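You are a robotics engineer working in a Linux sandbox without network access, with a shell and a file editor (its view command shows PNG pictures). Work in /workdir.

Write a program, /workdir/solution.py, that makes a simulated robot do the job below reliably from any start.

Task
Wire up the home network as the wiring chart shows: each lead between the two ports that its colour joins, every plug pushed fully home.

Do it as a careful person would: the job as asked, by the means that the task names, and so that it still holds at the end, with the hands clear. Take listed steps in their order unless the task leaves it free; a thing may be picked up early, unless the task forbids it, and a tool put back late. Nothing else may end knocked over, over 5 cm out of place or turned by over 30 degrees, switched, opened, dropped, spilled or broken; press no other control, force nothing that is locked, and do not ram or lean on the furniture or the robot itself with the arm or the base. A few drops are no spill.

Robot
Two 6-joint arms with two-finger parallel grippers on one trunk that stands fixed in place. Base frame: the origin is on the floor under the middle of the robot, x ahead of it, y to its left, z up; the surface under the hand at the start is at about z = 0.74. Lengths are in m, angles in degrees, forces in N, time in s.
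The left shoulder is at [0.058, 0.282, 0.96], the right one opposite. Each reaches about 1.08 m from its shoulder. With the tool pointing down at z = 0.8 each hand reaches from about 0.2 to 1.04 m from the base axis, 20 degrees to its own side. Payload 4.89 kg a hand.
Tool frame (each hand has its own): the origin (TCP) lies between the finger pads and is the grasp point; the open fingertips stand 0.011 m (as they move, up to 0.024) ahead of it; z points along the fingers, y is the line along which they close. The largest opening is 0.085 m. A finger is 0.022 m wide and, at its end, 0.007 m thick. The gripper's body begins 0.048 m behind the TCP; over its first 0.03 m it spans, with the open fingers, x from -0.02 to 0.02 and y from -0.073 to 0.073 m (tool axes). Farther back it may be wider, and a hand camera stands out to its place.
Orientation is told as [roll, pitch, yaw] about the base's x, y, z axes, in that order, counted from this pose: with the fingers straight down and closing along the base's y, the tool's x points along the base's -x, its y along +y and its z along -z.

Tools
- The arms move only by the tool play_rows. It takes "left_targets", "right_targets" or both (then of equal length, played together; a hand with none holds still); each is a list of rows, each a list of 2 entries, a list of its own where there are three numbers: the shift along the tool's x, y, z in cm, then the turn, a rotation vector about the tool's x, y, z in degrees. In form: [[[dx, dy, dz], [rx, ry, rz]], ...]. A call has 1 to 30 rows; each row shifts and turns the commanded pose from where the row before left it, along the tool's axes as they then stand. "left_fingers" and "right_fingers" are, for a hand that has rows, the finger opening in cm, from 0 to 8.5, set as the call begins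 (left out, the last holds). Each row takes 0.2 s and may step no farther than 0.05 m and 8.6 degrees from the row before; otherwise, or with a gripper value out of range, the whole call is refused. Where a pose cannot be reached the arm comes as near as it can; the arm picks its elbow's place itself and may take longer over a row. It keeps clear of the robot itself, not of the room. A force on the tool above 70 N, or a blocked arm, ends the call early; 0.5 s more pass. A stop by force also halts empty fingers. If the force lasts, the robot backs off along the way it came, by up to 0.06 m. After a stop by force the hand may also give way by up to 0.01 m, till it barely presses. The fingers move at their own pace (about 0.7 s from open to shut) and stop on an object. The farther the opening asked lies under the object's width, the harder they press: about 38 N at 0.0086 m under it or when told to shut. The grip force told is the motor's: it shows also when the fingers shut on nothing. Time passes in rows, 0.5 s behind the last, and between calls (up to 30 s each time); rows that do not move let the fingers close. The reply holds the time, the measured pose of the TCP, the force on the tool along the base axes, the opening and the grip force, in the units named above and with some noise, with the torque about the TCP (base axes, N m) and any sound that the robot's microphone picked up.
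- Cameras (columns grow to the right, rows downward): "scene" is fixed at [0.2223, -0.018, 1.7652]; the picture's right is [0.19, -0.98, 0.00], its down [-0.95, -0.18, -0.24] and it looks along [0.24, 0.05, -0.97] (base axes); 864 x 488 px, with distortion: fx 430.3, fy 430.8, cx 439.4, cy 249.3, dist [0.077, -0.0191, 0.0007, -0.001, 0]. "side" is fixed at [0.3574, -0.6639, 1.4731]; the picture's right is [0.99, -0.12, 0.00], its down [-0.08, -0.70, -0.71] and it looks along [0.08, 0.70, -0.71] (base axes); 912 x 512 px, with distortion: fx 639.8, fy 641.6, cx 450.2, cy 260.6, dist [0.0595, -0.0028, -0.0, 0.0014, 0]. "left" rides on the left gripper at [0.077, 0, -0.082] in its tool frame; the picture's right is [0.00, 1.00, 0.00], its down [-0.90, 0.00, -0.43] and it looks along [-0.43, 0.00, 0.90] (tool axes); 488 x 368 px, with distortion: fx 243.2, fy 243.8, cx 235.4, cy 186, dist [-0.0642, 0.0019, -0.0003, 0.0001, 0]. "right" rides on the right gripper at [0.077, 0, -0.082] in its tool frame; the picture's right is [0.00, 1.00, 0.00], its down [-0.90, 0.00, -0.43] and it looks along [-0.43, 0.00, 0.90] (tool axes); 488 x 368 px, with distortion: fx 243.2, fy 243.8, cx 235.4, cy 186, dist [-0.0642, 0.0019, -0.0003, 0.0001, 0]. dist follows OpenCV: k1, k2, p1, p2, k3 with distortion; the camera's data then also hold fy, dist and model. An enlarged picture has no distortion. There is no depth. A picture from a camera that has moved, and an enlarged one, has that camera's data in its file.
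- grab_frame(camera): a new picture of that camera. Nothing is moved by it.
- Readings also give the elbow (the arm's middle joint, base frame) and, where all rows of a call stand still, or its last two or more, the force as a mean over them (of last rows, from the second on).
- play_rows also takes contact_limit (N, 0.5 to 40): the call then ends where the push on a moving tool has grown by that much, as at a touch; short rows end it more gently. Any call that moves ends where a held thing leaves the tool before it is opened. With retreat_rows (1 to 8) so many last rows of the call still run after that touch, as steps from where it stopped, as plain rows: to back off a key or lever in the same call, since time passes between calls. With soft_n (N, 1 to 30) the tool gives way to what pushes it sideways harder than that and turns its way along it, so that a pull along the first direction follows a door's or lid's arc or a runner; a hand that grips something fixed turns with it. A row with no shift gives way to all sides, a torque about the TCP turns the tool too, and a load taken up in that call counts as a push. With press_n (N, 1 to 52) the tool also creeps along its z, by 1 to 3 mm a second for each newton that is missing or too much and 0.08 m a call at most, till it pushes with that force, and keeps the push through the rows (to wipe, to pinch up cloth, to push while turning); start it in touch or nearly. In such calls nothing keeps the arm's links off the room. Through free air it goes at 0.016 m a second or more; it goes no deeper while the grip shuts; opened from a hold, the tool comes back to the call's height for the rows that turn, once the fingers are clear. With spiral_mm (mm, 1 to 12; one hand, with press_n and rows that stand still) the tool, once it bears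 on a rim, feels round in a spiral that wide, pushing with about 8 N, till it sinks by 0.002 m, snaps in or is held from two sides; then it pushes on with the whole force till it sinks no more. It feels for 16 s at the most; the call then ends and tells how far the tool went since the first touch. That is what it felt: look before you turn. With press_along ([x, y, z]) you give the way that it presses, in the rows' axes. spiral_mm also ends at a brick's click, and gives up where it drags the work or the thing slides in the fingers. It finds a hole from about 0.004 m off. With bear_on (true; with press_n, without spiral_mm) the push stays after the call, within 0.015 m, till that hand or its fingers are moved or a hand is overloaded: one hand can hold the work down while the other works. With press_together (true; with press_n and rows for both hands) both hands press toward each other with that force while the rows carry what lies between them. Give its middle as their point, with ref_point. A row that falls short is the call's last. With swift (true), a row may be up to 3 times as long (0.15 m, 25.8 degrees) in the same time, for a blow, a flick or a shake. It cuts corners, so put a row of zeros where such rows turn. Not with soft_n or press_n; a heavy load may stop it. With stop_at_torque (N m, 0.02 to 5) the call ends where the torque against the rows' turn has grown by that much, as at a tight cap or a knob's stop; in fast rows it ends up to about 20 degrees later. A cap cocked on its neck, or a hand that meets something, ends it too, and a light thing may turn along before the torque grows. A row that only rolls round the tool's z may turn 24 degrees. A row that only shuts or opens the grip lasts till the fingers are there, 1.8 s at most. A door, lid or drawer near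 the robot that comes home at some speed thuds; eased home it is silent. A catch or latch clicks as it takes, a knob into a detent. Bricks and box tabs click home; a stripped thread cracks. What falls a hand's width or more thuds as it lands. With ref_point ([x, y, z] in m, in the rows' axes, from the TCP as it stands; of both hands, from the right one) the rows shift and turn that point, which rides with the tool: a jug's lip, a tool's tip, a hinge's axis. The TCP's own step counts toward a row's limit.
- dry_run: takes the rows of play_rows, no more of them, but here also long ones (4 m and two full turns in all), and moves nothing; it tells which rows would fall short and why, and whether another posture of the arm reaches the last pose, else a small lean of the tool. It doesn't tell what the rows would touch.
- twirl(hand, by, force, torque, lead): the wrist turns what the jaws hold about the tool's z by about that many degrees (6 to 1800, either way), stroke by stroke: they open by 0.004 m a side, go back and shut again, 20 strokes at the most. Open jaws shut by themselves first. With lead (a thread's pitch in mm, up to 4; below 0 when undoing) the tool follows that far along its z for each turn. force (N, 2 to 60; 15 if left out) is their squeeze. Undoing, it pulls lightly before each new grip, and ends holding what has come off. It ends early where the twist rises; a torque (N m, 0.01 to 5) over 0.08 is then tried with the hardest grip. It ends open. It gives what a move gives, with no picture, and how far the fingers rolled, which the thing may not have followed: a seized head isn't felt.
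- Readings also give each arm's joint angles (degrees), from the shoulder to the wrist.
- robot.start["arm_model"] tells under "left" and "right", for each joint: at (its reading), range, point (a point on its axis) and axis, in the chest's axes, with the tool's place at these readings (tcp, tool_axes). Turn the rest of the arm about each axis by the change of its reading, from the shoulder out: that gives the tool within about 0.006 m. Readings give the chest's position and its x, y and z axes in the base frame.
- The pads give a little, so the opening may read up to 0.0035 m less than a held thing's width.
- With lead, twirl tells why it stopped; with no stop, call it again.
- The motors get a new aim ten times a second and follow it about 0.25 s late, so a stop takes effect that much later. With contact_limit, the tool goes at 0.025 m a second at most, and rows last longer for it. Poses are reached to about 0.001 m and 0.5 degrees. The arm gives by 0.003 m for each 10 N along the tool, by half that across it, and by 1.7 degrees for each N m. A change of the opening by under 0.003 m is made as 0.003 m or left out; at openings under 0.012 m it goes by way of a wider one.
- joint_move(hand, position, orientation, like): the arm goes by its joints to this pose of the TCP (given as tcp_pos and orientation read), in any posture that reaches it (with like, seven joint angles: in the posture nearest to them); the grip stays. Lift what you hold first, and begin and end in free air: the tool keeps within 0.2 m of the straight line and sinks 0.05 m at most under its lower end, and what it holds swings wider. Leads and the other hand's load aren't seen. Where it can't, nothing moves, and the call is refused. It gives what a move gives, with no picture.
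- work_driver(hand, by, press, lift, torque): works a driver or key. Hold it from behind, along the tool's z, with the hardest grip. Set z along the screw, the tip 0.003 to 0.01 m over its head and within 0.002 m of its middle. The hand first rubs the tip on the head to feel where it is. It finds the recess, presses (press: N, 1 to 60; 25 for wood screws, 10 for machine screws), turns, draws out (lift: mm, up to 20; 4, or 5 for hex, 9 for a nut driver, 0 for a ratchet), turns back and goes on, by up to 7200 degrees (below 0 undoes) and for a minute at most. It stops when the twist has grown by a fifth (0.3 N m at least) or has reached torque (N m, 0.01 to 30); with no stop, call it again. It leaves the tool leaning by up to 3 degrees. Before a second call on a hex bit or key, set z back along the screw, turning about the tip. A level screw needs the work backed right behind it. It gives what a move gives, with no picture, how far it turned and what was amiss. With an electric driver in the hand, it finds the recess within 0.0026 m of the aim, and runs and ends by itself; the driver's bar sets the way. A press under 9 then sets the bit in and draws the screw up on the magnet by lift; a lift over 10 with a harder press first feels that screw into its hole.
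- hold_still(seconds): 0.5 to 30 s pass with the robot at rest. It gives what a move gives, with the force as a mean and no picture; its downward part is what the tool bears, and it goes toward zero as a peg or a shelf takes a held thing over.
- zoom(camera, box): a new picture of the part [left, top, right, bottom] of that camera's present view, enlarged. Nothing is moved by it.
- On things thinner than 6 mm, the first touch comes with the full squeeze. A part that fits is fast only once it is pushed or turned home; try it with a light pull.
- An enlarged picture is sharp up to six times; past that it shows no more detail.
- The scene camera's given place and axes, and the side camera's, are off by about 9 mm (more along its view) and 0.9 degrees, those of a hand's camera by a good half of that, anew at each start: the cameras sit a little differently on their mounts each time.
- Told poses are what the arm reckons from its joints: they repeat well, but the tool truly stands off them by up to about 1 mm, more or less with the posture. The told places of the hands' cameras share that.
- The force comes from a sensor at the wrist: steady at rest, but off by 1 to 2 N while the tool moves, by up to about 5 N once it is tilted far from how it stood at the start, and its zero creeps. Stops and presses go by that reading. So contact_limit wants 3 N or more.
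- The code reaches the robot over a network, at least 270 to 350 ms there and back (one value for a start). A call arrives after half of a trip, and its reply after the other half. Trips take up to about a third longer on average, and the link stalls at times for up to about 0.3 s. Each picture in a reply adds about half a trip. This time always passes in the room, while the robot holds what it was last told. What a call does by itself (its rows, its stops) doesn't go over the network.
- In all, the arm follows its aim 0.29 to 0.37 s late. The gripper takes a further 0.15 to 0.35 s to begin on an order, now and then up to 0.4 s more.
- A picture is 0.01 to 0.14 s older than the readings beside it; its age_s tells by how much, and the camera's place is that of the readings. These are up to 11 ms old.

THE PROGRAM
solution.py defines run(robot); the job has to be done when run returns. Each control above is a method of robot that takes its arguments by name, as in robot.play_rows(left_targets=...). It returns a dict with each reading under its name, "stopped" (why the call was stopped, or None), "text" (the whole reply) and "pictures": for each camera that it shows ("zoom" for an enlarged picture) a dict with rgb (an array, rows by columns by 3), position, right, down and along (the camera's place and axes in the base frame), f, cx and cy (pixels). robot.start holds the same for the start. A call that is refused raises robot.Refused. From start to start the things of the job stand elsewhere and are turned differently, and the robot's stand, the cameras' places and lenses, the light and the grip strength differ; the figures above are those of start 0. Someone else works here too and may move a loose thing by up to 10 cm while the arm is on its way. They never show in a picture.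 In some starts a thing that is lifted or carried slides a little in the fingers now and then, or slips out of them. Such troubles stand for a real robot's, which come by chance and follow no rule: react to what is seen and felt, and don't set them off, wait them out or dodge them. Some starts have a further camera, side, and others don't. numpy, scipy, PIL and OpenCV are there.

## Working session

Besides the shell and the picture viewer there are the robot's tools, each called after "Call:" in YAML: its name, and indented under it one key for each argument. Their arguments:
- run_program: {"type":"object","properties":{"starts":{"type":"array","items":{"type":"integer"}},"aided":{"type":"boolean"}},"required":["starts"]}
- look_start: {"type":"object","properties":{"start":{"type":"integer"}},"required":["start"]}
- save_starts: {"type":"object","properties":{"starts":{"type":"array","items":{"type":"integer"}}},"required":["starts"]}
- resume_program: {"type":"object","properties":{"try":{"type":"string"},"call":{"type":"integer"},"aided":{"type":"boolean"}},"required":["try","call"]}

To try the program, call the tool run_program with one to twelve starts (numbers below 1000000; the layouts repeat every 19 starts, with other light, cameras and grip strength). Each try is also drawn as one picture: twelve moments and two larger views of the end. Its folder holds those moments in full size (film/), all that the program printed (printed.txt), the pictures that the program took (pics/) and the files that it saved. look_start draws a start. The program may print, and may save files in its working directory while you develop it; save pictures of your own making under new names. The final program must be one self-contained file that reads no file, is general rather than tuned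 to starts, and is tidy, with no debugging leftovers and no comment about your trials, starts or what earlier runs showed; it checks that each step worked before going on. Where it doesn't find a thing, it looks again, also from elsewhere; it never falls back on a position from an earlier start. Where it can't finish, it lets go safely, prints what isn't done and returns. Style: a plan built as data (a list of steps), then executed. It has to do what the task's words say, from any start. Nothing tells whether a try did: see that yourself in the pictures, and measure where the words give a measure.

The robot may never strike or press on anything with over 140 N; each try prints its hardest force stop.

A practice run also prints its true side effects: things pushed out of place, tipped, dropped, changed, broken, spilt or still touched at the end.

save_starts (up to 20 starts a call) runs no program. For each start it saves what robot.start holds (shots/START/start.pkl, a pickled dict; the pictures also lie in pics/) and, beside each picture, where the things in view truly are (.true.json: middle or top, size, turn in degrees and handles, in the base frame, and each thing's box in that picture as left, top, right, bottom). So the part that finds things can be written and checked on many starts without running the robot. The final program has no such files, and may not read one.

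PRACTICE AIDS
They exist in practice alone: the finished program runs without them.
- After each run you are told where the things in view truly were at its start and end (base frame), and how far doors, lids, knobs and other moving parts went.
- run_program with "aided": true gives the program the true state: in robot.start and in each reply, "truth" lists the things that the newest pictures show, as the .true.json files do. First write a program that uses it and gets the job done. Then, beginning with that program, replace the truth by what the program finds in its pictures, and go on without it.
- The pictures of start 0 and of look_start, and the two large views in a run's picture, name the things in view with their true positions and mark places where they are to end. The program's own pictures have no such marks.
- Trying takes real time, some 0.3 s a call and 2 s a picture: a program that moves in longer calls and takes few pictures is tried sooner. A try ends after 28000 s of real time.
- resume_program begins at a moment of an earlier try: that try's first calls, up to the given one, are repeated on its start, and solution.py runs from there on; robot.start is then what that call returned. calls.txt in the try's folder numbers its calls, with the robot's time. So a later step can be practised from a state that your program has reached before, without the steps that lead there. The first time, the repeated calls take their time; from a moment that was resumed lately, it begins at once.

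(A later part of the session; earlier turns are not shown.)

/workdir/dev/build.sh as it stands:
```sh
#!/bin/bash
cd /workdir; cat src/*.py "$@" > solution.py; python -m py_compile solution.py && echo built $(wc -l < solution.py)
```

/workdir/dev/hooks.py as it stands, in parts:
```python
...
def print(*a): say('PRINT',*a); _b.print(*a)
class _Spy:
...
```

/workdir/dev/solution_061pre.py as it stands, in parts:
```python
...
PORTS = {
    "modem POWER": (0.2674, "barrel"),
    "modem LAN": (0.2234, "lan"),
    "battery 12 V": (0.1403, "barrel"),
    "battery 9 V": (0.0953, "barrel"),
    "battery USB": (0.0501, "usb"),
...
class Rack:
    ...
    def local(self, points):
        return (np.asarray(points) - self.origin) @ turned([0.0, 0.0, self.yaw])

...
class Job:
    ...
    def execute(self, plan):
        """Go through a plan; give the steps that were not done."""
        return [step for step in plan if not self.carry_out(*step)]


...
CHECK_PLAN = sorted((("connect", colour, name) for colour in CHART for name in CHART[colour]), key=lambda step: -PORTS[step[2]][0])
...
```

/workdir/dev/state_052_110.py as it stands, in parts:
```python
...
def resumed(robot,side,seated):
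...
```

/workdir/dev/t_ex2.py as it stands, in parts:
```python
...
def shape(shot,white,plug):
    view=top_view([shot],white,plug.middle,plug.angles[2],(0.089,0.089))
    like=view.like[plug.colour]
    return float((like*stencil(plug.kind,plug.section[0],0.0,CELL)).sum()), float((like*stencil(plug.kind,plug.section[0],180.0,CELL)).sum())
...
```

```bash
cd /workdir; cat dev/state_052_110.py | head -40; cat dev/exp8.py; head -3 runs/057_start110/calls.txt; cat runs/057_start110/printed.txt | head -30; tail -3 runs/052_start110/calls.txt; cat dev/hooks.py | head -60
```

```text
STATE={'right': {'mount': [0.0017835944555993515, 0.005506887000411995, 0.0007096215673239711, -0.00617223222356694, -0.004411831018476525, -0.0008402774774295946], 'origin': [0.7084894157482393, 0.06059791858048811, 0.7400840699259538], 'yaw': 0.018896508642054517, 'offsets': {'modem POWER': 7.0581965338944054e-06, 'modem LAN': 1.4511247204761722e-05, 'battery 12 V': -0.00018896037416239904, 'battery 9 V': -0.00014546430100956392, 'battery USB': 4.682173442370299e-05, 'router POWER': -0.0001524793806444573, 'router WAN': 0.00015994489806585665, 'router LAN 1': 4.893381481984083e-05, 'router LAN 2': 9.316603978714405e-05, 'drive POWER': -5.808590849069173e-05, 'drive LAN': 0.00017427240793842582}, 'white': [1.0065146684646606, 1.026058554649353, 0.9674266576766968], 'lens': {'f': 243.2, 'cx': 235.4, 'cy': 186.0, 'dist': [-0.0642, 0.0019, -0.0003, 0.0001, 0]}, 'point': [[0.06, -0.42, 0.0]]}, 'left': {'mount': [0.0005357170781814343, -0.0022161177519280997, -0.007194432003242037, 0.0019786013692806017, 0.0025108404175359163, -0.0021619440208284955], 'origin': [0.7067459317139235, 0.059923558369775594, 0.7398580214176858], 'yaw': -0.11624073750386829, 'offsets': {'modem POWER': -0.00021125452925083857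, 'modem LAN': -0.00020893802807293564, 'battery 12 V': -9.682809306461334e-05, 'battery 9 V': -0.0001532973706451764, 'battery USB': -1.192854203425389e-05, 'router POWER': -0.00017940569576093215, 'router WAN': 0.0001763372664887867, 'router LAN 1': 0.00011594975090740647, 'router LAN 2': 0.0002055815103353237, 'drive POWER': 6.0668059454719e-05, 'drive LAN': 0.00030448091382762163}, 'white': [0.9806094169616699, 1.0221606492996216, 0.9972298741340637], 'lens': {'f': 243.2, 'cx': 235.4, 'cy': 186.0, 'dist': [-0.0642, 0.0019, -0.0003, 0.0001, 0]}, 'point': [[0.06, 0.42, 0.0]]}}
def resumed(robot,side,seated):
    class P:
        start={**robot.start,'arm_model':{s:{'point':STATE[s]['point']} for s in STATE},'chest position':[0,0,0.96],
               'pictures':{s:{**STATE[s]['lens'],'rgb':np.zeros((368,488,3))} for s in STATE}}
        def __getattr__(s,k): return getattr(robot,k)
    job=Job(P())
    for s,h in job.hands.items():
        d=STATE[s]; h.mount=np.array(d['mount']); h.white=np.array(d['white']); h.rack=Rack(np.array(d['origin']),d['yaw'],d['offsets'])
    job.hand=max(job.hands.values(),key=lambda h:h.pos[0]); job.seated=set(seated); job.pushed_at=set(seated)
    return job

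def run(robot):
    job=resumed(_Spy(robot),'left',SEATED)
    try: print(job.execute([("clear_ports","black"),("connect_next","black"),("connect_next","black")]))
    except SystemError: print('limit')
    print(sorted(job.seated))
LIMIT=2000
1 2.5 s play_rows
2 2.8 s zoom
3 6.1 s play_rows
modem POWER +1.09/0.57 -0.56/0.71 +0.76/0.57
modem LAN +0.31/0.83 +0.20/0.90 +0.38/0.96
battery 12 V -1.93/0.60 -0.83/0.72 -0.09/0.75
battery 9 V -0.07/0.86 -0.43/0.89 +0.04/0.92
battery USB -0.31/0.91 -0.17/0.87 -0.05/0.79
router POWER -0.17/0.98 -0.42/1.00 -0.27/1.00
router WAN -0.49/0.82 -0.50/0.96 -0.10/0.98
router LAN 1 -1.01/0.94 -0.55/0.98 -0.30/0.98
963 2210.6 s play_rows
964 2214.3 s play_rows
965 2217.4 s play_rows

# ================= dev hooks
import pickle as _pk, time as _time, os as _os, builtins as _b, traceback as _tb
np.set_printoptions(precision=4,suppress=True,linewidth=200)
_OUT=None; _S=dict(n=0,t=0.0,truth=[],depth=0,calls=0,t0=_time.time())
def say(*a):
    global _OUT
    if _OUT is None: _OUT=open('out.txt','w'); _os.makedirs('shots',exist_ok=True)
    _b.print(f"[{_S['t']:5.0f} c{_S['calls']} p{_S['n']}]"+' '*_S['depth'],*a,file=_OUT,flush=True)
def print(*a): say('PRINT',*a); _b.print(*a)
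class _Spy:
    def __init__(s,r): s._r=r; s.start=r.start
    def __getattr__(s,k):
        f=getattr(s._r,k)
        if k=='Refused': return f
        def g(**kw):
            if _S['t']>LIMIT: raise SystemError('dev time limit')
            rep=f(**kw); _S['calls']+=1
            if rep.get('t') is not None: _S['t']=rep['t']
            if k=='zoom': _S['truth']=[d for d in rep.get('truth',[]) if 'plug' in d['name']]
            h=rep.get('heard'); _S['text']=' | '.join(l for l in rep.get('text','').split('\n') if ': ' not in l[:24])[:500]
            if h and str(h)!='snap': say('  heard',h)
            if rep.get('stopped') and 'as much as was asked' not in rep['stopped']: say('  STOP',rep['stopped'][:150])
            if 'out of reach' in rep.get('text',''): say('  REACH',[l for l in rep['text'].split('\n') if 'out of reach' in l][0][:200])
            return rep
        return g
def _fmt(v):
    if isinstance(v,Plug): return f"<{v.colour} {v.kind} {(v.middle*1000).round(1)} {v.angles.round(1)} s{v.score:.2f}>"
    if isinstance(v,Grip): return f"<grip {(v.offset*1000).round(2)} p{v.pitch:.1f} roll{v.plug.angles[0]:.0f}>"
    if isinstance(v,Hand): return v.side
    if isinstance(v,Hold): return f'<hold {(v.pos[:2]*1000).round()} away {v.away:.0f} len {v.length:.3f}>'
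    if isinstance(v,np.ndarray): return str(v.round(3))
    if isinstance(v,(Job,Shot,set,Rack)): return ''
    if isinstance(v,(list,tuple)): return '('+' '.join(_fmt(x) for x in v)+')'
    if isinstance(v,float): return f"{v:.4f}"
    return str(v)
def _true(p):
    c=[d for d in _S['truth'] if d['name'].startswith(p.colour)]
    if not c: return 'no truth'
    ahead={'lan':0.0115,'barrel':0.0133,'usb':0.0135}[p.kind]
    m=p.world([-ahead,0,0]); d=min(c,key=lambda d:np.linalg.norm(np.array(d['centre'])-m))
    return f"err {((m-np.array(d['centre']))*1000).round(1)} yaw {wrapped(p.angles[2]-d['yaw']-90):.1f} tilt {d['tilt']}"
def _wrap(owner,name,extra=None):
    f=owner[name] if isinstance(owner,dict) else getattr(owner,name)
    def g(*a,**k):
        _S['depth']+=1
        try: r=f(*a,**k)
        except Setback as e:
            _S['depth']-=1; say(name,*[_fmt(x) for x in a],'SETBACK',e); raise
        _S['depth']-=1
        say(name,*[_fmt(x) for x in a if not isinstance(x,(Plug,Grip))],'->',_fmt(r),extra(a,r) if extra else '')
        return r
    if isinstance(owner,dict): owner[name]=g
    else: setattr(owner,name,g)
_look=Hand.look
def _look2(self,target,zoom):
    s=_look(self,target,zoom); _S['n']+=1
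    if _OUT is None: say('start')
    _pk.dump(dict(shot={**vars(s),'rgb':s.rgb.astype('u1')},truth=_S['truth'],pos=self.pos,angles=self.angles,width=self.width,white=self.white,side=self.side,
                  rack=vars(self.rack) if self.rack else None,target=target,by=_tb.extract_stack(limit=2)[0].name),open(f"shots/{_S['n']:03d}.pkl",'wb'))
```

```bash
cd /workdir; cat > /tmp/s_chk.py <<'EOF'

def run(robot):
    job=resumed(_Spy(robot),'left',set(PORTS)-{"router LAN 2"})
    f=globals()['plug_in_port']
    def g(hand,colour,name):
        p=f(hand,colour,name); _b.print(name, None if p is None else (round(-1000*hand.rack.local(p.pos)[0],2), round(p.score,2)), hand.stopped); return p
    globals()['plug_in_port']=g
    print(job.execute(CHECK_PLAN), job.pushes)
LIMIT=4000
EOF
dev/build.sh dev/hooks.py dev/state_052_110.py /tmp/s_chk.py
```

```text
built 1833
```

Call:
resume_program:
  try: "052_start110"
  call: 962

```text
start 110: the program ran to its end; ended at 2319 s after 49 calls; force stops 0; side effects: none; picture: runs/068_start110/film.png
truly, at the start (base frame, m): black lead middle [0.586, 0.134, 0.742]; black plug middle [0.581, 0.275, 0.746], turned -6.0 degrees; black plug middle [0.621, 0.271, 0.746], turned -6.0 degrees; red lead middle [0.369, 0.016, 0.742]; red plug middle [0.384, -0.125, 0.746], turned -166.0 degrees; red plug middle [0.423, -0.114, 0.746], turned -166.0 degrees; white lead middle [0.392, 0.174, 0.744]; white plug middle [0.409, 0.314, 0.745], turned -14.0 degrees; white plug middle [0.447, 0.304, 0.746], turned -13.0 degrees; blue lead middle [0.638, 0.023, 0.742]; blue plug middle [0.617, -0.119, 0.746], turned 180.0 degrees; blue plug middle [0.657, -0.119, 0.746], turned 180.0 degrees; yellow lead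 middle [0.606, 0.224, 0.744]; yellow plug middle [0.573, 0.362, 0.746], turned 2.0 degrees; yellow plug middle [0.613, 0.364, 0.746], turned 2.0 degrees; spacer middle [0.448, -0.291, 0.746], turned 90.0 degrees
truly, at the end (base frame, m): black lead middle [0.559, 0.254, 0.761]; black plug middle [0.695, 0.327, 0.785], turned -90.0 degrees; black plug middle [0.695, 0.2, 0.786], turned -90.0 degrees; red lead middle [0.566, 0.092, 0.765]; red plug middle [0.695, 0.155, 0.786], turned -90.0 degrees; red plug middle [0.695, 0.035, 0.786], turned -91.0 degrees; white lead middle [0.612, -0.038, 0.778]; white plug middle [0.694, 0.11, 0.786], turned -89.0 degrees; white plug middle [0.695, -0.17, 0.786], turned -91.0 degrees; blue lead middle [0.606, 0.136, 0.767]; blue plug middle [0.696, 0.283, 0.786], turned -88.0 degrees; blue plug middle [0.696, -0.008, 0.786], turned -91.0 degrees; yellow lead middle [0.594, -0.1, 0.765]; yellow plug middle [0.696, -0.212, 0.786], turned 90.0 degrees; yellow plug middle [0.696, -0.052, 0.786], turned -90.0 degrees; main board middle [0.623, -0.375, 0.769], turned -90.0 degrees
modem POWER (np.float64(0.49), 0.55) None
modem LAN (np.float64(0.37), 0.91) None
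battery 12 V (np.float64(0.25), 0.54) None
battery 9 V (np.float64(-0.28), 0.91) None
battery USB (np.float64(0.24), 0.84) None
router POWER (np.float64(-0.04), 0.98) None
router WAN (np.float64(0.06), 0.84) None
router LAN 1 (np.float64(-0.51), 0.98) None
drive POWER (np.float64(-0.02), 0.87) None
drive LAN (np.float64(-0.33), 0.99) None
[] 0
```

```bash
cd /workdir; dev/build.sh; awk 'length>140' solution.py | wc -l; cmp solution.py dev/solution_061pre.py && echo same; cp -r src src_069; cp solution.py dev/solution_069.py; python - <<'EOF'
print([(s,s%19) for s in (153,188,132,142,129,126,90,92,95,98,106,109)])
EOF
```

```text
built 1684
0
same
[(153, 1), (188, 17), (132, 18), (142, 9), (129, 15), (126, 12), (90, 14), (92, 16), (95, 0), (98, 3), (106, 11), (109, 14)]
```

Call:
run_program:
  starts: [153,188,132,142,129,126,90,92,95,98,106,116]

```text
start 153: the program ran to its end; ended at 2182 s after 836 calls; force stops 0; side effects: none; picture: runs/069_start153/film.png
truly, at the start (base frame, m): black lead middle [0.48, 0.158, 0.743]; black plug middle [0.463, 0.298, 0.746], turned 4.0 degrees; black plug middle [0.504, 0.297, 0.746], turned -2.0 degrees; red lead middle [0.312, -0.026, 0.742]; red plug middle [0.339, -0.165, 0.746], turned -161.0 degrees; red plug middle [0.377, -0.151, 0.746], turned -161.0 degrees; white lead middle [0.353, 0.173, 0.742]; white plug middle [0.382, 0.311, 0.745], turned -20.0 degrees; white plug middle [0.419, 0.298, 0.746], turned -20.0 degrees; blue lead middle [0.494, -0.092, 0.742]; blue plug middle [0.49, -0.235, 0.746], turned -173.0 degrees; blue plug middle [0.529, -0.23, 0.746], turned -173.0 degrees; yellow lead middle [0.53, 0.161, 0.744]; yellow plug middle [0.606, 0.284, 0.746], turned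 -37.0 degrees; yellow plug middle [0.639, 0.251, 0.746], turned -43.0 degrees; spacer middle [0.398, -0.341, 0.746], turned 90.0 degrees
truly, at the end (base frame, m): black lead middle [0.535, 0.195, 0.762]; black plug middle [0.645, 0.277, 0.786], turned 90.0 degrees; black plug middle [0.644, 0.15, 0.785], turned 89.0 degrees; red lead middle [0.516, 0.042, 0.764]; red plug middle [0.645, 0.105, 0.786], turned -90.0 degrees; red plug middle [0.644, -0.015, 0.785], turned -90.0 degrees; white lead middle [0.561, -0.086, 0.775]; white plug middle [0.644, 0.06, 0.786], turned -89.0 degrees; white plug middle [0.644, -0.22, 0.787], turned -91.0 degrees; blue lead middle [0.548, 0.087, 0.763]; blue plug middle [0.646, 0.233, 0.785], turned -90.0 degrees; blue plug middle [0.646, -0.058, 0.786], turned -90.0 degrees; yellow lead middle [0.549, -0.161, 0.768]; yellow plug middle [0.646, -0.102, 0.786], turned -90.0 degrees; yellow plug middle [0.646, -0.262, 0.786], turned 90.0 degrees
connect_next black: the fingers came down on something
connect_next black: the fingers came down on something
All five leads are wired as the chart shows.

start 188: the program ran to its end; ended at 2747 s after 1021 calls; force stops 0; side effects: none; picture: runs/069_start188/film.png
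truly, at the start (base frame, m): black lead middle [0.477, 0.193, 0.744]; black plug middle [0.402, 0.312, 0.746], turned 21.0 degrees; black plug middle [0.44, 0.33, 0.746], turned 26.0 degrees; red lead middle [0.322, -0.035, 0.742]; red plug middle [0.3, -0.174, 0.746], turned 179.0 degrees; red plug middle [0.34, -0.175, 0.746], turned 179.0 degrees; white lead middle [0.252, 0.217, 0.739]; white plug middle [0.299, 0.35, 0.745], turned -28.0 degrees; white plug middle [0.334, 0.332, 0.746], turned -28.0 degrees; blue lead middle [0.561, 0.028, 0.742]; blue plug middle [0.513, -0.107, 0.746], turned 169.0 degrees; blue plug middle [0.552, -0.115, 0.746], turned 169.0 degrees; yellow lead middle [0.5, 0.228, 0.743]; yellow plug middle [0.555, 0.359, 0.746], turned -30.0 degrees; yellow plug middle [0.59, 0.339, 0.746], turned -31.0 degrees; wiring chart middle [0.839, 0.065, 0.948], turned -90.0 degrees
truly, at the end (base frame, m): black lead middle [0.482, 0.267, 0.776]; black plug middle [0.594, 0.2, 0.786], turned -90.0 degrees; black plug middle [0.595, 0.327, 0.786], turned 177.0 degrees; red lead middle [0.466, 0.09, 0.761]; red plug middle [0.595, 0.155, 0.786], turned -90.0 degrees; red plug middle [0.594, 0.035, 0.785], turned -91.0 degrees; white lead middle [0.516, -0.037, 0.77]; white plug middle [0.594, 0.11, 0.786], turned -89.0 degrees; white plug middle [0.595, -0.17, 0.786], turned -90.0 degrees; blue lead middle [0.5, 0.128, 0.764]; blue plug middle [0.596, 0.283, 0.786], turned -89.0 degrees; blue plug middle [0.596, -0.008, 0.786], turned -91.0 degrees; yellow lead middle [0.507, -0.166, 0.758]; yellow plug middle [0.596, -0.211, 0.786], turned 88.0 degrees; yellow plug middle [0.596, -0.053, 0.786], turned -88.0 degrees
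connect_next yellow: no loose plug where one seemed to lie
connect_next yellow: the fingers shut on nothing
connect_next yellow: no loose plug where one seemed to lie
connect_next yellow: no loose plug where one seemed to lie
connect_next black: no loose plug where one seemed to lie
connect_next black: the fingers came down on something
connect_next black: no loose plug where one seemed to lie
connect_next black: the fingers came down on something
connect_next black: no loose plug where one seemed to lie
connect_next black: the fingers came down on something
connect_next black: the plug has moved
All five leads are wired as the chart shows.

start 132: the program ran to its end; ended at 1687 s after 659 calls; force stops 0; side effects: none; picture: runs/069_start132/film.png
truly, at the start (base frame, m): black lead middle [0.468, 0.174, 0.744]; black plug middle [0.376, 0.282, 0.746], turned 32.0 degrees; black plug middle [0.41, 0.303, 0.746], turned 32.0 degrees; red lead middle [0.234, -0.029, 0.742]; red plug middle [0.259, -0.167, 0.746], turned -162.0 degrees; red plug middle [0.298, -0.156, 0.746], turned -160.0 degrees; white lead middle [0.286, 0.107, 0.742]; white plug middle [0.291, 0.248, 0.745], turned -11.0 degrees; white plug middle [0.33, 0.24, 0.746], turned -11.0 degrees; blue lead middle [0.474, 0.026, 0.742]; blue plug middle [0.442, -0.114, 0.746], turned 175.0 degrees; blue plug middle [0.482, -0.118, 0.746], turned 175.0 degrees; yellow lead middle [0.53, 0.124, 0.745]; yellow plug middle [0.499, 0.252, 0.746], turned 23.0 degrees; yellow plug middle [0.535, 0.269, 0.746], turned 24.0 degrees; wiring chart middle [0.791, 0.071, 0.948], turned -89.0 degrees
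truly, at the end (base frame, m): black lead middle [0.422, 0.25, 0.761]; black plug middle [0.545, 0.2, 0.786], turned -90.0 degrees; black plug middle [0.545, 0.327, 0.786], turned -89.0 degrees; red lead middle [0.416, 0.092, 0.764]; red plug middle [0.545, 0.155, 0.786], turned -90.0 degrees; red plug middle [0.545, 0.035, 0.786], turned -91.0 degrees; white lead middle [0.464, -0.039, 0.779]; white plug middle [0.544, 0.11, 0.786], turned -89.0 degrees; white plug middle [0.545, -0.17, 0.786], turned -91.0 degrees; blue lead middle [0.462, 0.141, 0.769]; blue plug middle [0.546, 0.283, 0.786], turned -90.0 degrees; blue plug middle [0.546, -0.008, 0.786], turned -91.0 degrees; yellow lead middle [0.484, -0.087, 0.772]; yellow plug middle [0.546, -0.052, 0.786], turned -89.0 degrees; yellow plug middle [0.546, -0.212, 0.786], turned -91.0 degrees
All five leads are wired as the chart shows.

start 142: the program ran to its end; ended at 2351 s after 907 calls; force stops 0; side effects: none; picture: runs/069_start142/film.png
truly, at the start (base frame, m): black lead middle [0.499, 0.079, 0.742]; black plug middle [0.418, 0.195, 0.746], turned 27.0 degrees; black plug middle [0.454, 0.213, 0.746], turned 27.0 degrees; red lead middle [0.468, -0.078, 0.743]; red plug middle [0.444, -0.217, 0.746], turned 178.0 degrees; red plug middle [0.484, -0.219, 0.746], turned 178.0 degrees; white lead middle [0.374, -0.009, 0.742]; white plug middle [0.297, 0.11, 0.745], turned 25.0 degrees; white plug middle [0.333, 0.127, 0.746], turned 25.0 degrees; blue lead middle [0.445, -0.162, 0.767]; blue plug middle [0.461, -0.293, 0.746], turned -165.0 degrees; blue plug middle [0.5, -0.283, 0.746], turned -166.0 degrees; yellow lead middle [0.596, 0.089, 0.788]; yellow plug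 middle [0.531, 0.192, 0.746], turned 23.0 degrees; yellow plug middle [0.568, 0.207, 0.746], turned 23.0 degrees; main board middle [0.523, -0.475, 0.769], turned -90.0 degrees
truly, at the end (base frame, m): black lead middle [0.471, 0.154, 0.761]; black plug middle [0.595, 0.1, 0.786], turned -90.0 degrees; black plug middle [0.595, 0.227, 0.786], turned -90.0 degrees; red lead middle [0.471, 0.01, 0.761]; red plug middle [0.595, 0.055, 0.786], turned -90.0 degrees; red plug middle [0.595, -0.065, 0.786], turned -91.0 degrees; white lead middle [0.518, -0.135, 0.776]; white plug middle [0.594, 0.01, 0.786], turned -89.0 degrees; white plug middle [0.595, -0.27, 0.786], turned -91.0 degrees; blue lead middle [0.509, -0.005, 0.78]; blue plug middle [0.596, 0.183, 0.786], turned -90.0 degrees; blue plug middle [0.596, -0.108, 0.786], turned -89.0 degrees; yellow lead middle [0.589, -0.21, 0.79]; yellow plug middle [0.596, -0.152, 0.786], turned -90.0 degrees; yellow plug middle [0.596, -0.312, 0.786], turned -90.0 degrees
connect_next blue: the plug has moved
connect_next blue: the plug is not in yet
All five leads are wired as the chart shows.

start 129: the program ran to its end; ended at 1998 s after 766 calls; force stops 0; side effects: none; picture: runs/069_start129/film.png
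truly, at the start (base frame, m): black lead middle [0.586, 0.134, 0.742]; black plug middle [0.581, 0.275, 0.746], turned -6.0 degrees; black plug middle [0.621, 0.271, 0.746], turned -6.0 degrees; red lead middle [0.369, 0.016, 0.742]; red plug middle [0.384, -0.125, 0.746], turned -166.0 degrees; red plug middle [0.423, -0.114, 0.746], turned -166.0 degrees; white lead middle [0.392, 0.174, 0.744]; white plug middle [0.409, 0.314, 0.745], turned -14.0 degrees; white plug middle [0.447, 0.304, 0.746], turned -13.0 degrees; blue lead middle [0.638, 0.023, 0.742]; blue plug middle [0.617, -0.119, 0.746], turned 180.0 degrees; blue plug middle [0.657, -0.119, 0.746], turned 180.0 degrees; yellow lead middle [0.606, 0.224, 0.744]; yellow plug middle [0.573, 0.362, 0.746], turned 2.0 degrees; yellow plug middle [0.613, 0.364, 0.746], turned 2.0 degrees; spacer middle [0.448, -0.291, 0.746], turned 90.0 degrees
truly, at the end (base frame, m): black lead middle [0.569, 0.217, 0.764]; black plug middle [0.694, 0.326, 0.786], turned -87.0 degrees; black plug middle [0.694, 0.199, 0.786], turned -87.0 degrees; red lead middle [0.566, 0.093, 0.764]; red plug middle [0.695, 0.155, 0.786], turned -90.0 degrees; red plug middle [0.695, 0.035, 0.786], turned -90.0 degrees; white lead middle [0.633, -0.043, 0.774]; white plug middle [0.694, 0.109, 0.786], turned -88.0 degrees; white plug middle [0.695, -0.17, 0.786], turned -90.0 degrees; blue lead middle [0.612, 0.138, 0.766]; blue plug middle [0.696, 0.282, 0.786], turned -88.0 degrees; blue plug middle [0.696, -0.008, 0.786], turned -91.0 degrees; yellow lead middle [0.565, -0.137, 0.764]; yellow plug middle [0.696, -0.212, 0.786], turned -90.0 degrees; yellow plug middle [0.696, -0.052, 0.786], turned -89.0 degrees
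connect_next white: the lead is caught
All five leads are wired as the chart shows.

start 126: the program ran to its end; ended at 1548 s after 604 calls; force stops 0; side effects: none; picture: runs/069_start126/film.png
truly, at the start (base frame, m): black lead middle [0.426, 0.162, 0.743]; black plug middle [0.427, 0.304, 0.746], turned -9.0 degrees; black plug middle [0.466, 0.297, 0.746], turned -11.0 degrees; red lead middle [0.304, -0.022, 0.742]; red plug middle [0.277, -0.16, 0.746], turned 177.0 degrees; red plug middle [0.317, -0.162, 0.746], turned 177.0 degrees; white lead middle [0.268, 0.11, 0.742]; white plug middle [0.323, 0.24, 0.745], turned -31.0 degrees; white plug middle [0.358, 0.22, 0.746], turned -31.0 degrees; blue lead middle [0.478, -0.03, 0.743]; blue plug middle [0.539, -0.159, 0.746], turned -148.0 degrees; blue plug middle [0.572, -0.138, 0.746], turned -145.0 degrees; yellow lead middle [0.56, 0.22, 0.742]; yellow plug middle [0.528, 0.355, 0.746], turned 15.0 degrees; yellow plug middle [0.566, 0.365, 0.746], turned 15.0 degrees; wiring chart middle [0.841, 0.072, 0.948], turned -89.0 degrees
truly, at the end (base frame, m): black lead middle [0.49, 0.242, 0.767]; black plug middle [0.595, 0.2, 0.786], turned -90.0 degrees; black plug middle [0.595, 0.327, 0.786], turned -89.0 degrees; red lead middle [0.466, 0.092, 0.765]; red plug middle [0.595, 0.155, 0.786], turned -90.0 degrees; red plug middle [0.595, 0.035, 0.786], turned -91.0 degrees; white lead middle [0.512, -0.035, 0.773]; white plug middle [0.594, 0.11, 0.786], turned -88.0 degrees; white plug middle [0.595, -0.17, 0.786], turned -91.0 degrees; blue lead middle [0.516, 0.155, 0.773]; blue plug middle [0.596, 0.283, 0.786], turned -90.0 degrees; blue plug middle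 [0.596, -0.008, 0.786], turned -91.0 degrees; yellow lead middle [0.503, -0.106, 0.761]; yellow plug middle [0.596, -0.052, 0.786], turned -89.0 degrees; yellow plug middle [0.596, -0.212, 0.786], turned -90.0 degrees
connect_next white: the lead is caught
All five leads are wired as the chart shows.

start 90: the program ran to its end; ended at 1390 s after 536 calls; force stops 0; side effects: none; picture: runs/069_start90/film.png
truly, at the start (base frame, m): black lead middle [0.481, 0.092, 0.742]; black plug middle [0.473, 0.233, 0.746], turned -5.0 degrees; black plug middle [0.512, 0.23, 0.746], turned -5.0 degrees; red lead middle [0.442, -0.108, 0.742]; red plug middle [0.338, -0.204, 0.746], turned 142.0 degrees; red plug middle [0.37, -0.229, 0.746], turned 142.0 degrees; white lead middle [0.351, 0.065, 0.742]; white plug middle [0.41, 0.193, 0.745], turned -33.0 degrees; white plug middle [0.444, 0.172, 0.746], turned -33.0 degrees; blue lead middle [0.603, -0.199, 0.742]; blue plug middle [0.531, -0.316, 0.746], turned 147.0 degrees; blue plug middle [0.564, -0.337, 0.746], turned 147.0 degrees; yellow lead middle [0.63, 0.015, 0.742]; yellow plug middle [0.602, 0.145, 0.746], turned 21.0 degrees; yellow plug middle [0.64, 0.159, 0.746], turned 21.0 degrees; folded red t-shirt middle [0.494, 0.461, 0.792], turned -90.0 degrees
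truly, at the end (base frame, m): black lead middle [0.517, 0.166, 0.762]; black plug middle [0.645, 0.1, 0.786], turned -90.0 degrees; black plug middle [0.645, 0.227, 0.786], turned -90.0 degrees; red lead middle [0.519, 0.003, 0.762]; red plug middle [0.645, 0.055, 0.786], turned -90.0 degrees; red plug middle [0.645, -0.065, 0.786], turned -90.0 degrees; white lead middle [0.563, -0.137, 0.778]; white plug middle [0.644, 0.01, 0.786], turned -88.0 degrees; white plug middle [0.645, -0.27, 0.786], turned -90.0 degrees; blue lead middle [0.58, -0.014, 0.762]; blue plug middle [0.646, 0.183, 0.786], turned -90.0 degrees; blue plug middle [0.646, -0.108, 0.786], turned -90.0 degrees; yellow lead middle [0.568, -0.169, 0.768]; yellow plug middle [0.646, -0.152, 0.786], turned -90.0 degrees; yellow plug middle [0.646, -0.312, 0.786], turned -91.0 degrees
All five leads are wired as the chart shows.

start 92: the program ran to its end; ended at 1596 s after 601 calls; force stops 0; side effects: none; picture: runs/069_start92/film.png
truly, at the start (base frame, m): black lead middle [0.469, 0.032, 0.744]; black plug middle [0.491, 0.175, 0.746], turned -18.0 degrees; black plug middle [0.528, 0.156, 0.746], turned -10.0 degrees; red lead middle [0.345, -0.169, 0.742]; red plug middle [0.388, -0.303, 0.746], turned -154.0 degrees; red plug middle [0.424, -0.286, 0.746], turned -154.0 degrees; white lead middle [0.415, 0.1, 0.742]; white plug middle [0.362, 0.23, 0.745], turned 14.0 degrees; white plug middle [0.4, 0.241, 0.746], turned 12.0 degrees; blue lead middle [0.509, -0.089, 0.745]; blue plug middle [0.584, -0.21, 0.746], turned -144.0 degrees; blue plug middle [0.615, -0.186, 0.747], turned -142.0 degrees; yellow lead middle [0.566, 0.001, 0.744]; yellow plug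 middle [0.583, 0.142, 0.746], turned -13.0 degrees; yellow plug middle [0.622, 0.133, 0.746], turned -13.0 degrees; wiring chart middle [0.893, -0.023, 0.948], turned -90.0 degrees
truly, at the end (base frame, m): black lead middle [0.52, 0.154, 0.762]; black plug middle [0.645, 0.1, 0.786], turned -90.0 degrees; black plug middle [0.645, 0.227, 0.786], turned -90.0 degrees; red lead middle [0.516, -0.008, 0.765]; red plug middle [0.645, 0.055, 0.786], turned -90.0 degrees; red plug middle [0.645, -0.065, 0.786], turned -90.0 degrees; white lead middle [0.565, -0.137, 0.77]; white plug middle [0.644, 0.009, 0.786], turned -88.0 degrees; white plug middle [0.645, -0.27, 0.786], turned -90.0 degrees; blue lead middle [0.568, 0.063, 0.773]; blue plug middle [0.646, 0.183, 0.786], turned -90.0 degrees; blue plug middle [0.646, -0.108, 0.786], turned -91.0 degrees; yellow lead middle [0.541, -0.209, 0.765]; yellow plug middle [0.646, -0.152, 0.786], turned -89.0 degrees; yellow plug middle [0.646, -0.312, 0.786], turned -91.0 degrees
All five leads are wired as the chart shows.

start 95: the program ran to its end; ended at 1491 s after 569 calls; force stops 0; side effects: none; picture: runs/069_start95/film.png
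truly, at the start (base frame, m): black lead middle [0.382, 0.101, 0.742]; black plug middle [0.42, 0.237, 0.746], turned -24.0 degrees; black plug middle [0.456, 0.221, 0.746], turned -24.0 degrees; red lead middle [0.402, -0.049, 0.744]; red plug middle [0.347, -0.18, 0.746], turned 163.0 degrees; red plug middle [0.383, -0.187, 0.746], turned 170.0 degrees; white lead middle [0.273, 0.115, 0.742]; white plug middle [0.302, 0.253, 0.745], turned -20.0 degrees; white plug middle [0.34, 0.239, 0.746], turned -20.0 degrees; blue lead middle [0.454, -0.152, 0.742]; blue plug middle [0.518, -0.28, 0.746], turned -146.0 degrees; blue plug middle [0.551, -0.256, 0.746], turned -146.0 degrees; yellow lead middle [0.568, 0.095, 0.742]; yellow plug middle [0.561, 0.234, 0.746], turned 4.0 degrees; yellow plug middle [0.601, 0.236, 0.746], turned 4.0 degrees; main board middle [0.523, -0.425, 0.769], turned -90.0 degrees
truly, at the end (base frame, m): black lead middle [0.468, 0.21, 0.762]; black plug middle [0.595, 0.15, 0.786], turned -90.0 degrees; black plug middle [0.595, 0.277, 0.786], turned -90.0 degrees; red lead middle [0.467, 0.038, 0.761]; red plug middle [0.595, 0.105, 0.786], turned -89.0 degrees; red plug middle [0.595, -0.015, 0.786], turned -90.0 degrees; white lead middle [0.529, -0.092, 0.773]; white plug middle [0.594, 0.06, 0.786], turned -88.0 degrees; white plug middle [0.595, -0.22, 0.786], turned -90.0 degrees; blue lead middle [0.501, 0.087, 0.761]; blue plug middle [0.596, 0.233, 0.786], turned -90.0 degrees; blue plug middle [0.596, -0.058, 0.786], turned -90.0 degrees; yellow lead middle [0.491, -0.152, 0.769]; yellow plug middle [0.596, -0.102, 0.786], turned -90.0 degrees; yellow plug middle [0.596, -0.262, 0.786], turned -91.0 degrees
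All five leads are wired as the chart shows.

start 98: the program ran to its end; ended at 1620 s after 636 calls; force stops 0; side effects: none; picture: runs/069_start98/film.png
truly, at the start (base frame, m): black lead middle [0.342, 0.124, 0.744]; black plug middle [0.378, 0.26, 0.746], turned -24.0 degrees; black plug middle [0.415, 0.246, 0.746], turned -25.0 degrees; red lead middle [0.403, 0.007, 0.743]; red plug middle [0.312, -0.105, 0.746], turned 146.0 degrees; red plug middle [0.35, -0.121, 0.746], turned 155.0 degrees; white lead middle [0.37, 0.198, 0.742]; white plug middle [0.271, 0.3, 0.745], turned 35.0 degrees; white plug middle [0.304, 0.323, 0.746], turned 35.0 degrees; blue lead middle [0.393, 0.024, 0.745]; blue plug middle [0.409, -0.124, 0.747], turned -166.0 degrees; blue plug middle [0.446, -0.103, 0.746], turned -171.0 degrees; yellow lead middle [0.525, 0.162, 0.742]; yellow plug middle [0.477, 0.293, 0.746], turned 21.0 degrees; yellow plug middle [0.515, 0.307, 0.746], turned 21.0 degrees; folded red t-shirt middle [0.394, 0.561, 0.792], turned -90.0 degrees
truly, at the end (base frame, m): black lead middle [0.421, 0.224, 0.757]; black plug middle [0.545, 0.327, 0.786], turned -89.0 degrees; black plug middle [0.545, 0.2, 0.786], turned -90.0 degrees; red lead middle [0.44, 0.12, 0.767]; red plug middle [0.545, 0.155, 0.786], turned -89.0 degrees; red plug middle [0.545, 0.035, 0.786], turned -89.0 degrees; white lead middle [0.476, -0.024, 0.773]; white plug middle [0.544, 0.11, 0.786], turned -89.0 degrees; white plug middle [0.545, -0.17, 0.786], turned -90.0 degrees; blue lead middle [0.449, 0.144, 0.77]; blue plug middle [0.546, -0.008, 0.786], turned -90.0 degrees; blue plug middle [0.546, 0.283, 0.786], turned -90.0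 degrees; yellow lead middle [0.442, -0.102, 0.773]; yellow plug middle [0.546, -0.052, 0.786], turned -89.0 degrees; yellow plug middle [0.546, -0.212, 0.786], turned 90.0 degrees
connect_next blue: the fingers came down on something
All five leads are wired as the chart shows.

start 106: the program ran to its end; ended at 1642 s after 611 calls; force stops 0; side effects: none; picture: runs/069_start106/film.png
truly, at the start (base frame, m): black lead middle [0.57, 0.132, 0.742]; black plug middle [0.574, 0.273, 0.746], turned -10.0 degrees; black plug middle [0.613, 0.266, 0.746], turned -10.0 degrees; red lead middle [0.432, -0.071, 0.742]; red plug middle [0.38, -0.203, 0.746], turned 167.0 degrees; red plug middle [0.419, -0.212, 0.746], turned 167.0 degrees; white lead middle [0.367, 0.208, 0.742]; white plug middle [0.354, 0.349, 0.745], turned -3.0 degrees; white plug middle [0.394, 0.347, 0.746], turned -3.0 degrees; blue lead middle [0.63, -0.079, 0.742]; blue plug middle [0.601, -0.209, 0.746], turned 158.0 degrees; blue plug middle [0.638, -0.224, 0.746], turned 158.0 degrees; yellow lead middle [0.461, 0.225, 0.742]; yellow plug middle [0.505, 0.361, 0.746], turned -26.0 degrees; yellow plug middle [0.541, 0.344, 0.746], turned -26.0 degrees; folded red t-shirt middle [0.494, 0.561, 0.792], turned -90.0 degrees
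truly, at the end (base frame, m): black lead middle [0.586, 0.198, 0.759]; black plug middle [0.645, 0.2, 0.786], turned -90.0 degrees; black plug middle [0.645, 0.327, 0.786], turned -90.0 degrees; red lead middle [0.516, 0.09, 0.763]; red plug middle [0.645, 0.155, 0.786], turned -89.0 degrees; red plug middle [0.645, 0.035, 0.786], turned -90.0 degrees; white lead middle [0.569, -0.038, 0.769]; white plug middle [0.644, 0.11, 0.786], turned -88.0 degrees; white plug middle [0.645, -0.17, 0.786], turned -90.0 degrees; blue lead middle [0.57, 0.136, 0.768]; blue plug middle [0.646, -0.008, 0.786], turned -91.0 degrees; blue plug middle [0.646, 0.283, 0.786], turned -90.0 degrees; yellow lead middle [0.523, -0.129, 0.758]; yellow plug middle [0.646, -0.212, 0.786], turned -90.0 degrees; yellow plug middle [0.646, -0.052, 0.786], turned -90.0 degrees
All five leads are wired as the chart shows.

start 116: the program ran to its end; ended at 1495 s after 583 calls; force stops 0; side effects: none; picture: runs/069_start116/film.png
truly, at the start (base frame, m): black lead middle [0.441, 0.008, 0.743]; black plug middle [0.463, 0.148, 0.746], turned -14.0 degrees; black plug middle [0.501, 0.135, 0.746], turned -12.0 degrees; red lead middle [0.361, -0.192, 0.741]; red plug middle [0.387, -0.331, 0.746], turned -161.0 degrees; red plug middle [0.425, -0.318, 0.746], turned -161.0 degrees; white lead middle [0.433, 0.103, 0.744]; white plug middle [0.447, 0.242, 0.745], turned -14.0 degrees; white plug middle [0.486, 0.233, 0.746], turned -14.0 degrees; blue lead middle [0.492, -0.051, 0.743]; blue plug middle [0.508, -0.192, 0.746], turned -167.0 degrees; blue plug middle [0.547, -0.185, 0.746], turned -166.0 degrees; yellow lead middle [0.645, 0.037, 0.742]; yellow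 plug middle [0.623, 0.178, 0.746], turned 1.0 degrees; yellow plug middle [0.663, 0.179, 0.746], turned 1.0 degrees; main board middle [0.623, -0.475, 0.769], turned -90.0 degrees
truly, at the end (base frame, m): black lead middle [0.569, 0.126, 0.761]; black plug middle [0.695, 0.227, 0.786], turned -90.0 degrees; black plug middle [0.695, 0.1, 0.786], turned -90.0 degrees; red lead middle [0.566, -0.008, 0.766]; red plug middle [0.695, 0.055, 0.786], turned -90.0 degrees; red plug middle [0.695, -0.065, 0.786], turned -90.0 degrees; white lead middle [0.621, -0.137, 0.769]; white plug middle [0.694, 0.01, 0.786], turned -88.0 degrees; white plug middle [0.695, -0.27, 0.786], turned -90.0 degrees; blue lead middle [0.601, 0.038, 0.765]; blue plug middle [0.696, 0.183, 0.786], turned -89.0 degrees; blue plug middle [0.696, -0.107, 0.786], turned -91.0 degrees; yellow lead middle [0.587, -0.209, 0.766]; yellow plug middle [0.696, -0.152, 0.786], turned -89.0 degrees; yellow plug middle [0.697, -0.311, 0.786], turned -90.0 degrees
All five leads are wired as the chart shows.
```

```bash
cd /workdir; cat dev/last.py; ls runs/069_start129/pics | tail -8; ls runs/069_start129
```

```text
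# python dev/last.py RUN N : the last N zooms
exec(open('/workdir/dev/lib.py').read())
ims=[]
for run in sys.argv[2:]:
    for p in zooms(run)[-int(sys.argv[1]):][:int(os.environ.get('K',99))]:
        ims.append(label(np.clip(cv2.imread(p)[...,::-1]*1.4,0,255),run+':'+os.path.basename(p).split('_')[0]))
mont(ims,int(os.environ.get('C',4)),'/workdir/view/show.png',False,float(os.environ.get('X',0.75)))
821_zoom.json
821_zoom.png
823_zoom.json
823_zoom.png
825_zoom.json
825_zoom.png
827_zoom.json
827_zoom.png
calls.txt
film
film.png
pics
printed.txt
solution.py
```

View /workdir/runs/069_start188/film.png

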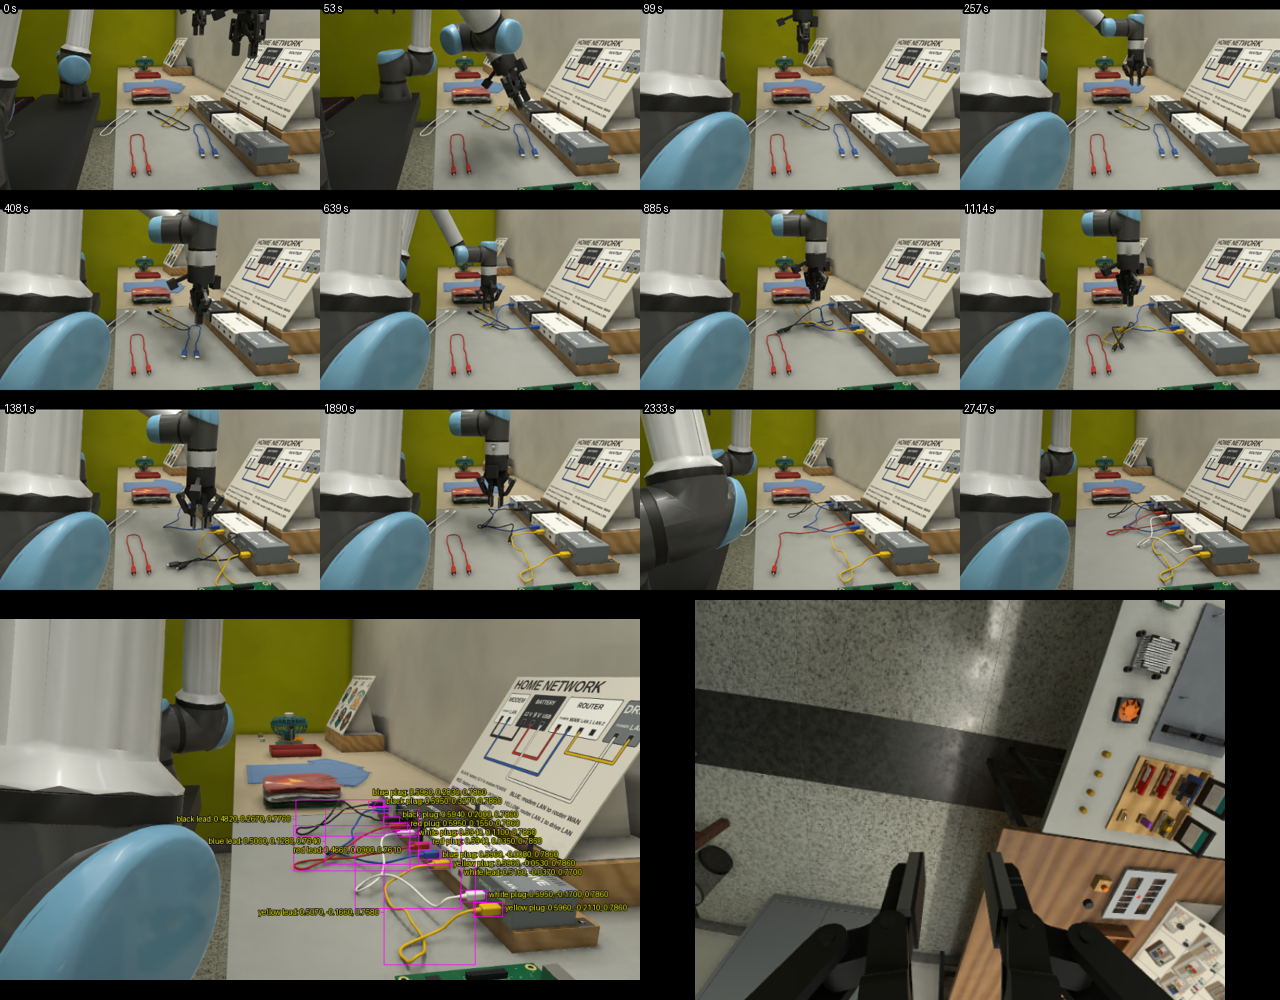

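```bash
cd /workdir; python - <<'EOF'
import glob, cv2, numpy as np
rows=[]
for run in ('129','153','188'):
    ps=sorted(glob.glob(f'runs/069_start{run}/pics/*_zoom.png'), key=lambda p:int(p.split('/')[-1].split('_')[0]))[-20:]
    st=ps[1::2]
    ims=[]
    for p in st:
        im=cv2.imread(p); h,w=im.shape[:2]
        c=np.clip(im[h//2-110:h//2+70,w//2-75:w//2+75].astype(float)*1.5,0,255).astype('u1').copy()
        c=cv2.resize(c,None,fx=1.25,fy=1.25)
        cv2.putText(c,run+':'+p.split('/')[-1].split('_')[0],(2,14),0,0.5,(0,255,0),1); ims.append(c)
    rows+= [np.hstack(ims[:5]),np.hstack(ims[5:])]
cv2.imwrite('view/show.png',np.vstack(rows)); print(im.shape)
EOF
```

```text
(372, 488, 3)
```

View /workdir/view/show.png

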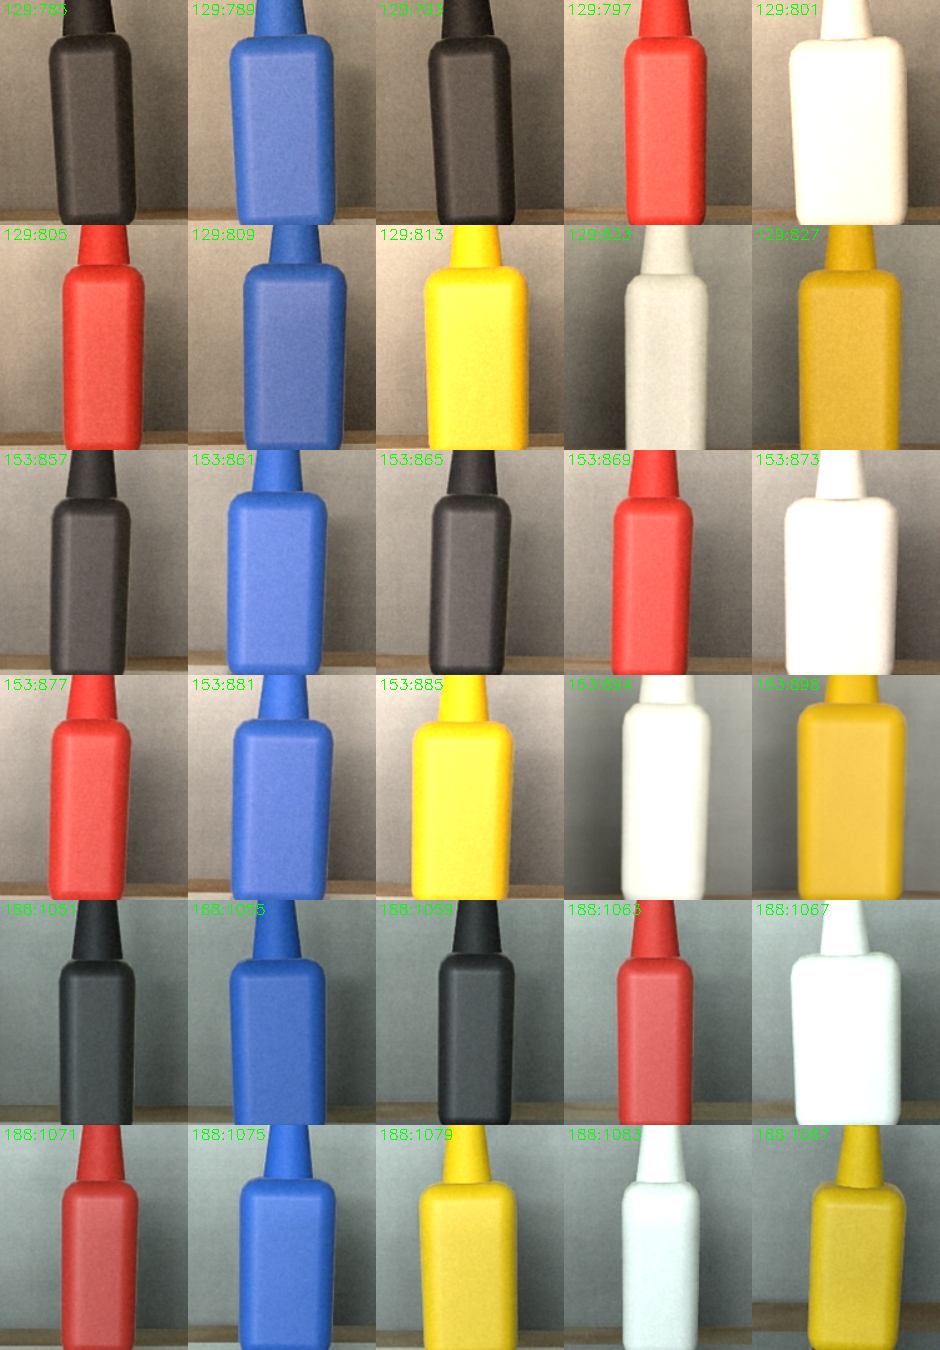

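```bash
cd /workdir; cat > dev/ends.py <<'EOF'
import glob, cv2, sys, numpy as np
rows=[]
for run in sys.argv[2:]:
    ps=sorted(glob.glob(f'/workdir/runs/{sys.argv[1]}_start{run}/pics/*_zoom.png'), key=lambda p:int(p.split('/')[-1].split('_')[0]))[-20:]
    ims=[]
    for p in ps[1::2]:
        im=cv2.imread(p); h,w=im.shape[:2]
        c=np.clip(im[h//2+35:h//2+125,w//2-68:w//2+68].astype(float)*1.25,0,255).astype('u1').copy()
        cv2.putText(c,run+':'+p.split('/')[-1].split('_')[0],(2,11),0,0.4,(0,255,0),1); ims.append(c)
    rows.append(np.hstack(ims))
cv2.imwrite('/workdir/view/show.png',np.vstack(rows))
EOF
python dev/ends.py 069 153 188 132 142 129 126 90 92 95 98 106 116
```

```text
(no output)
```

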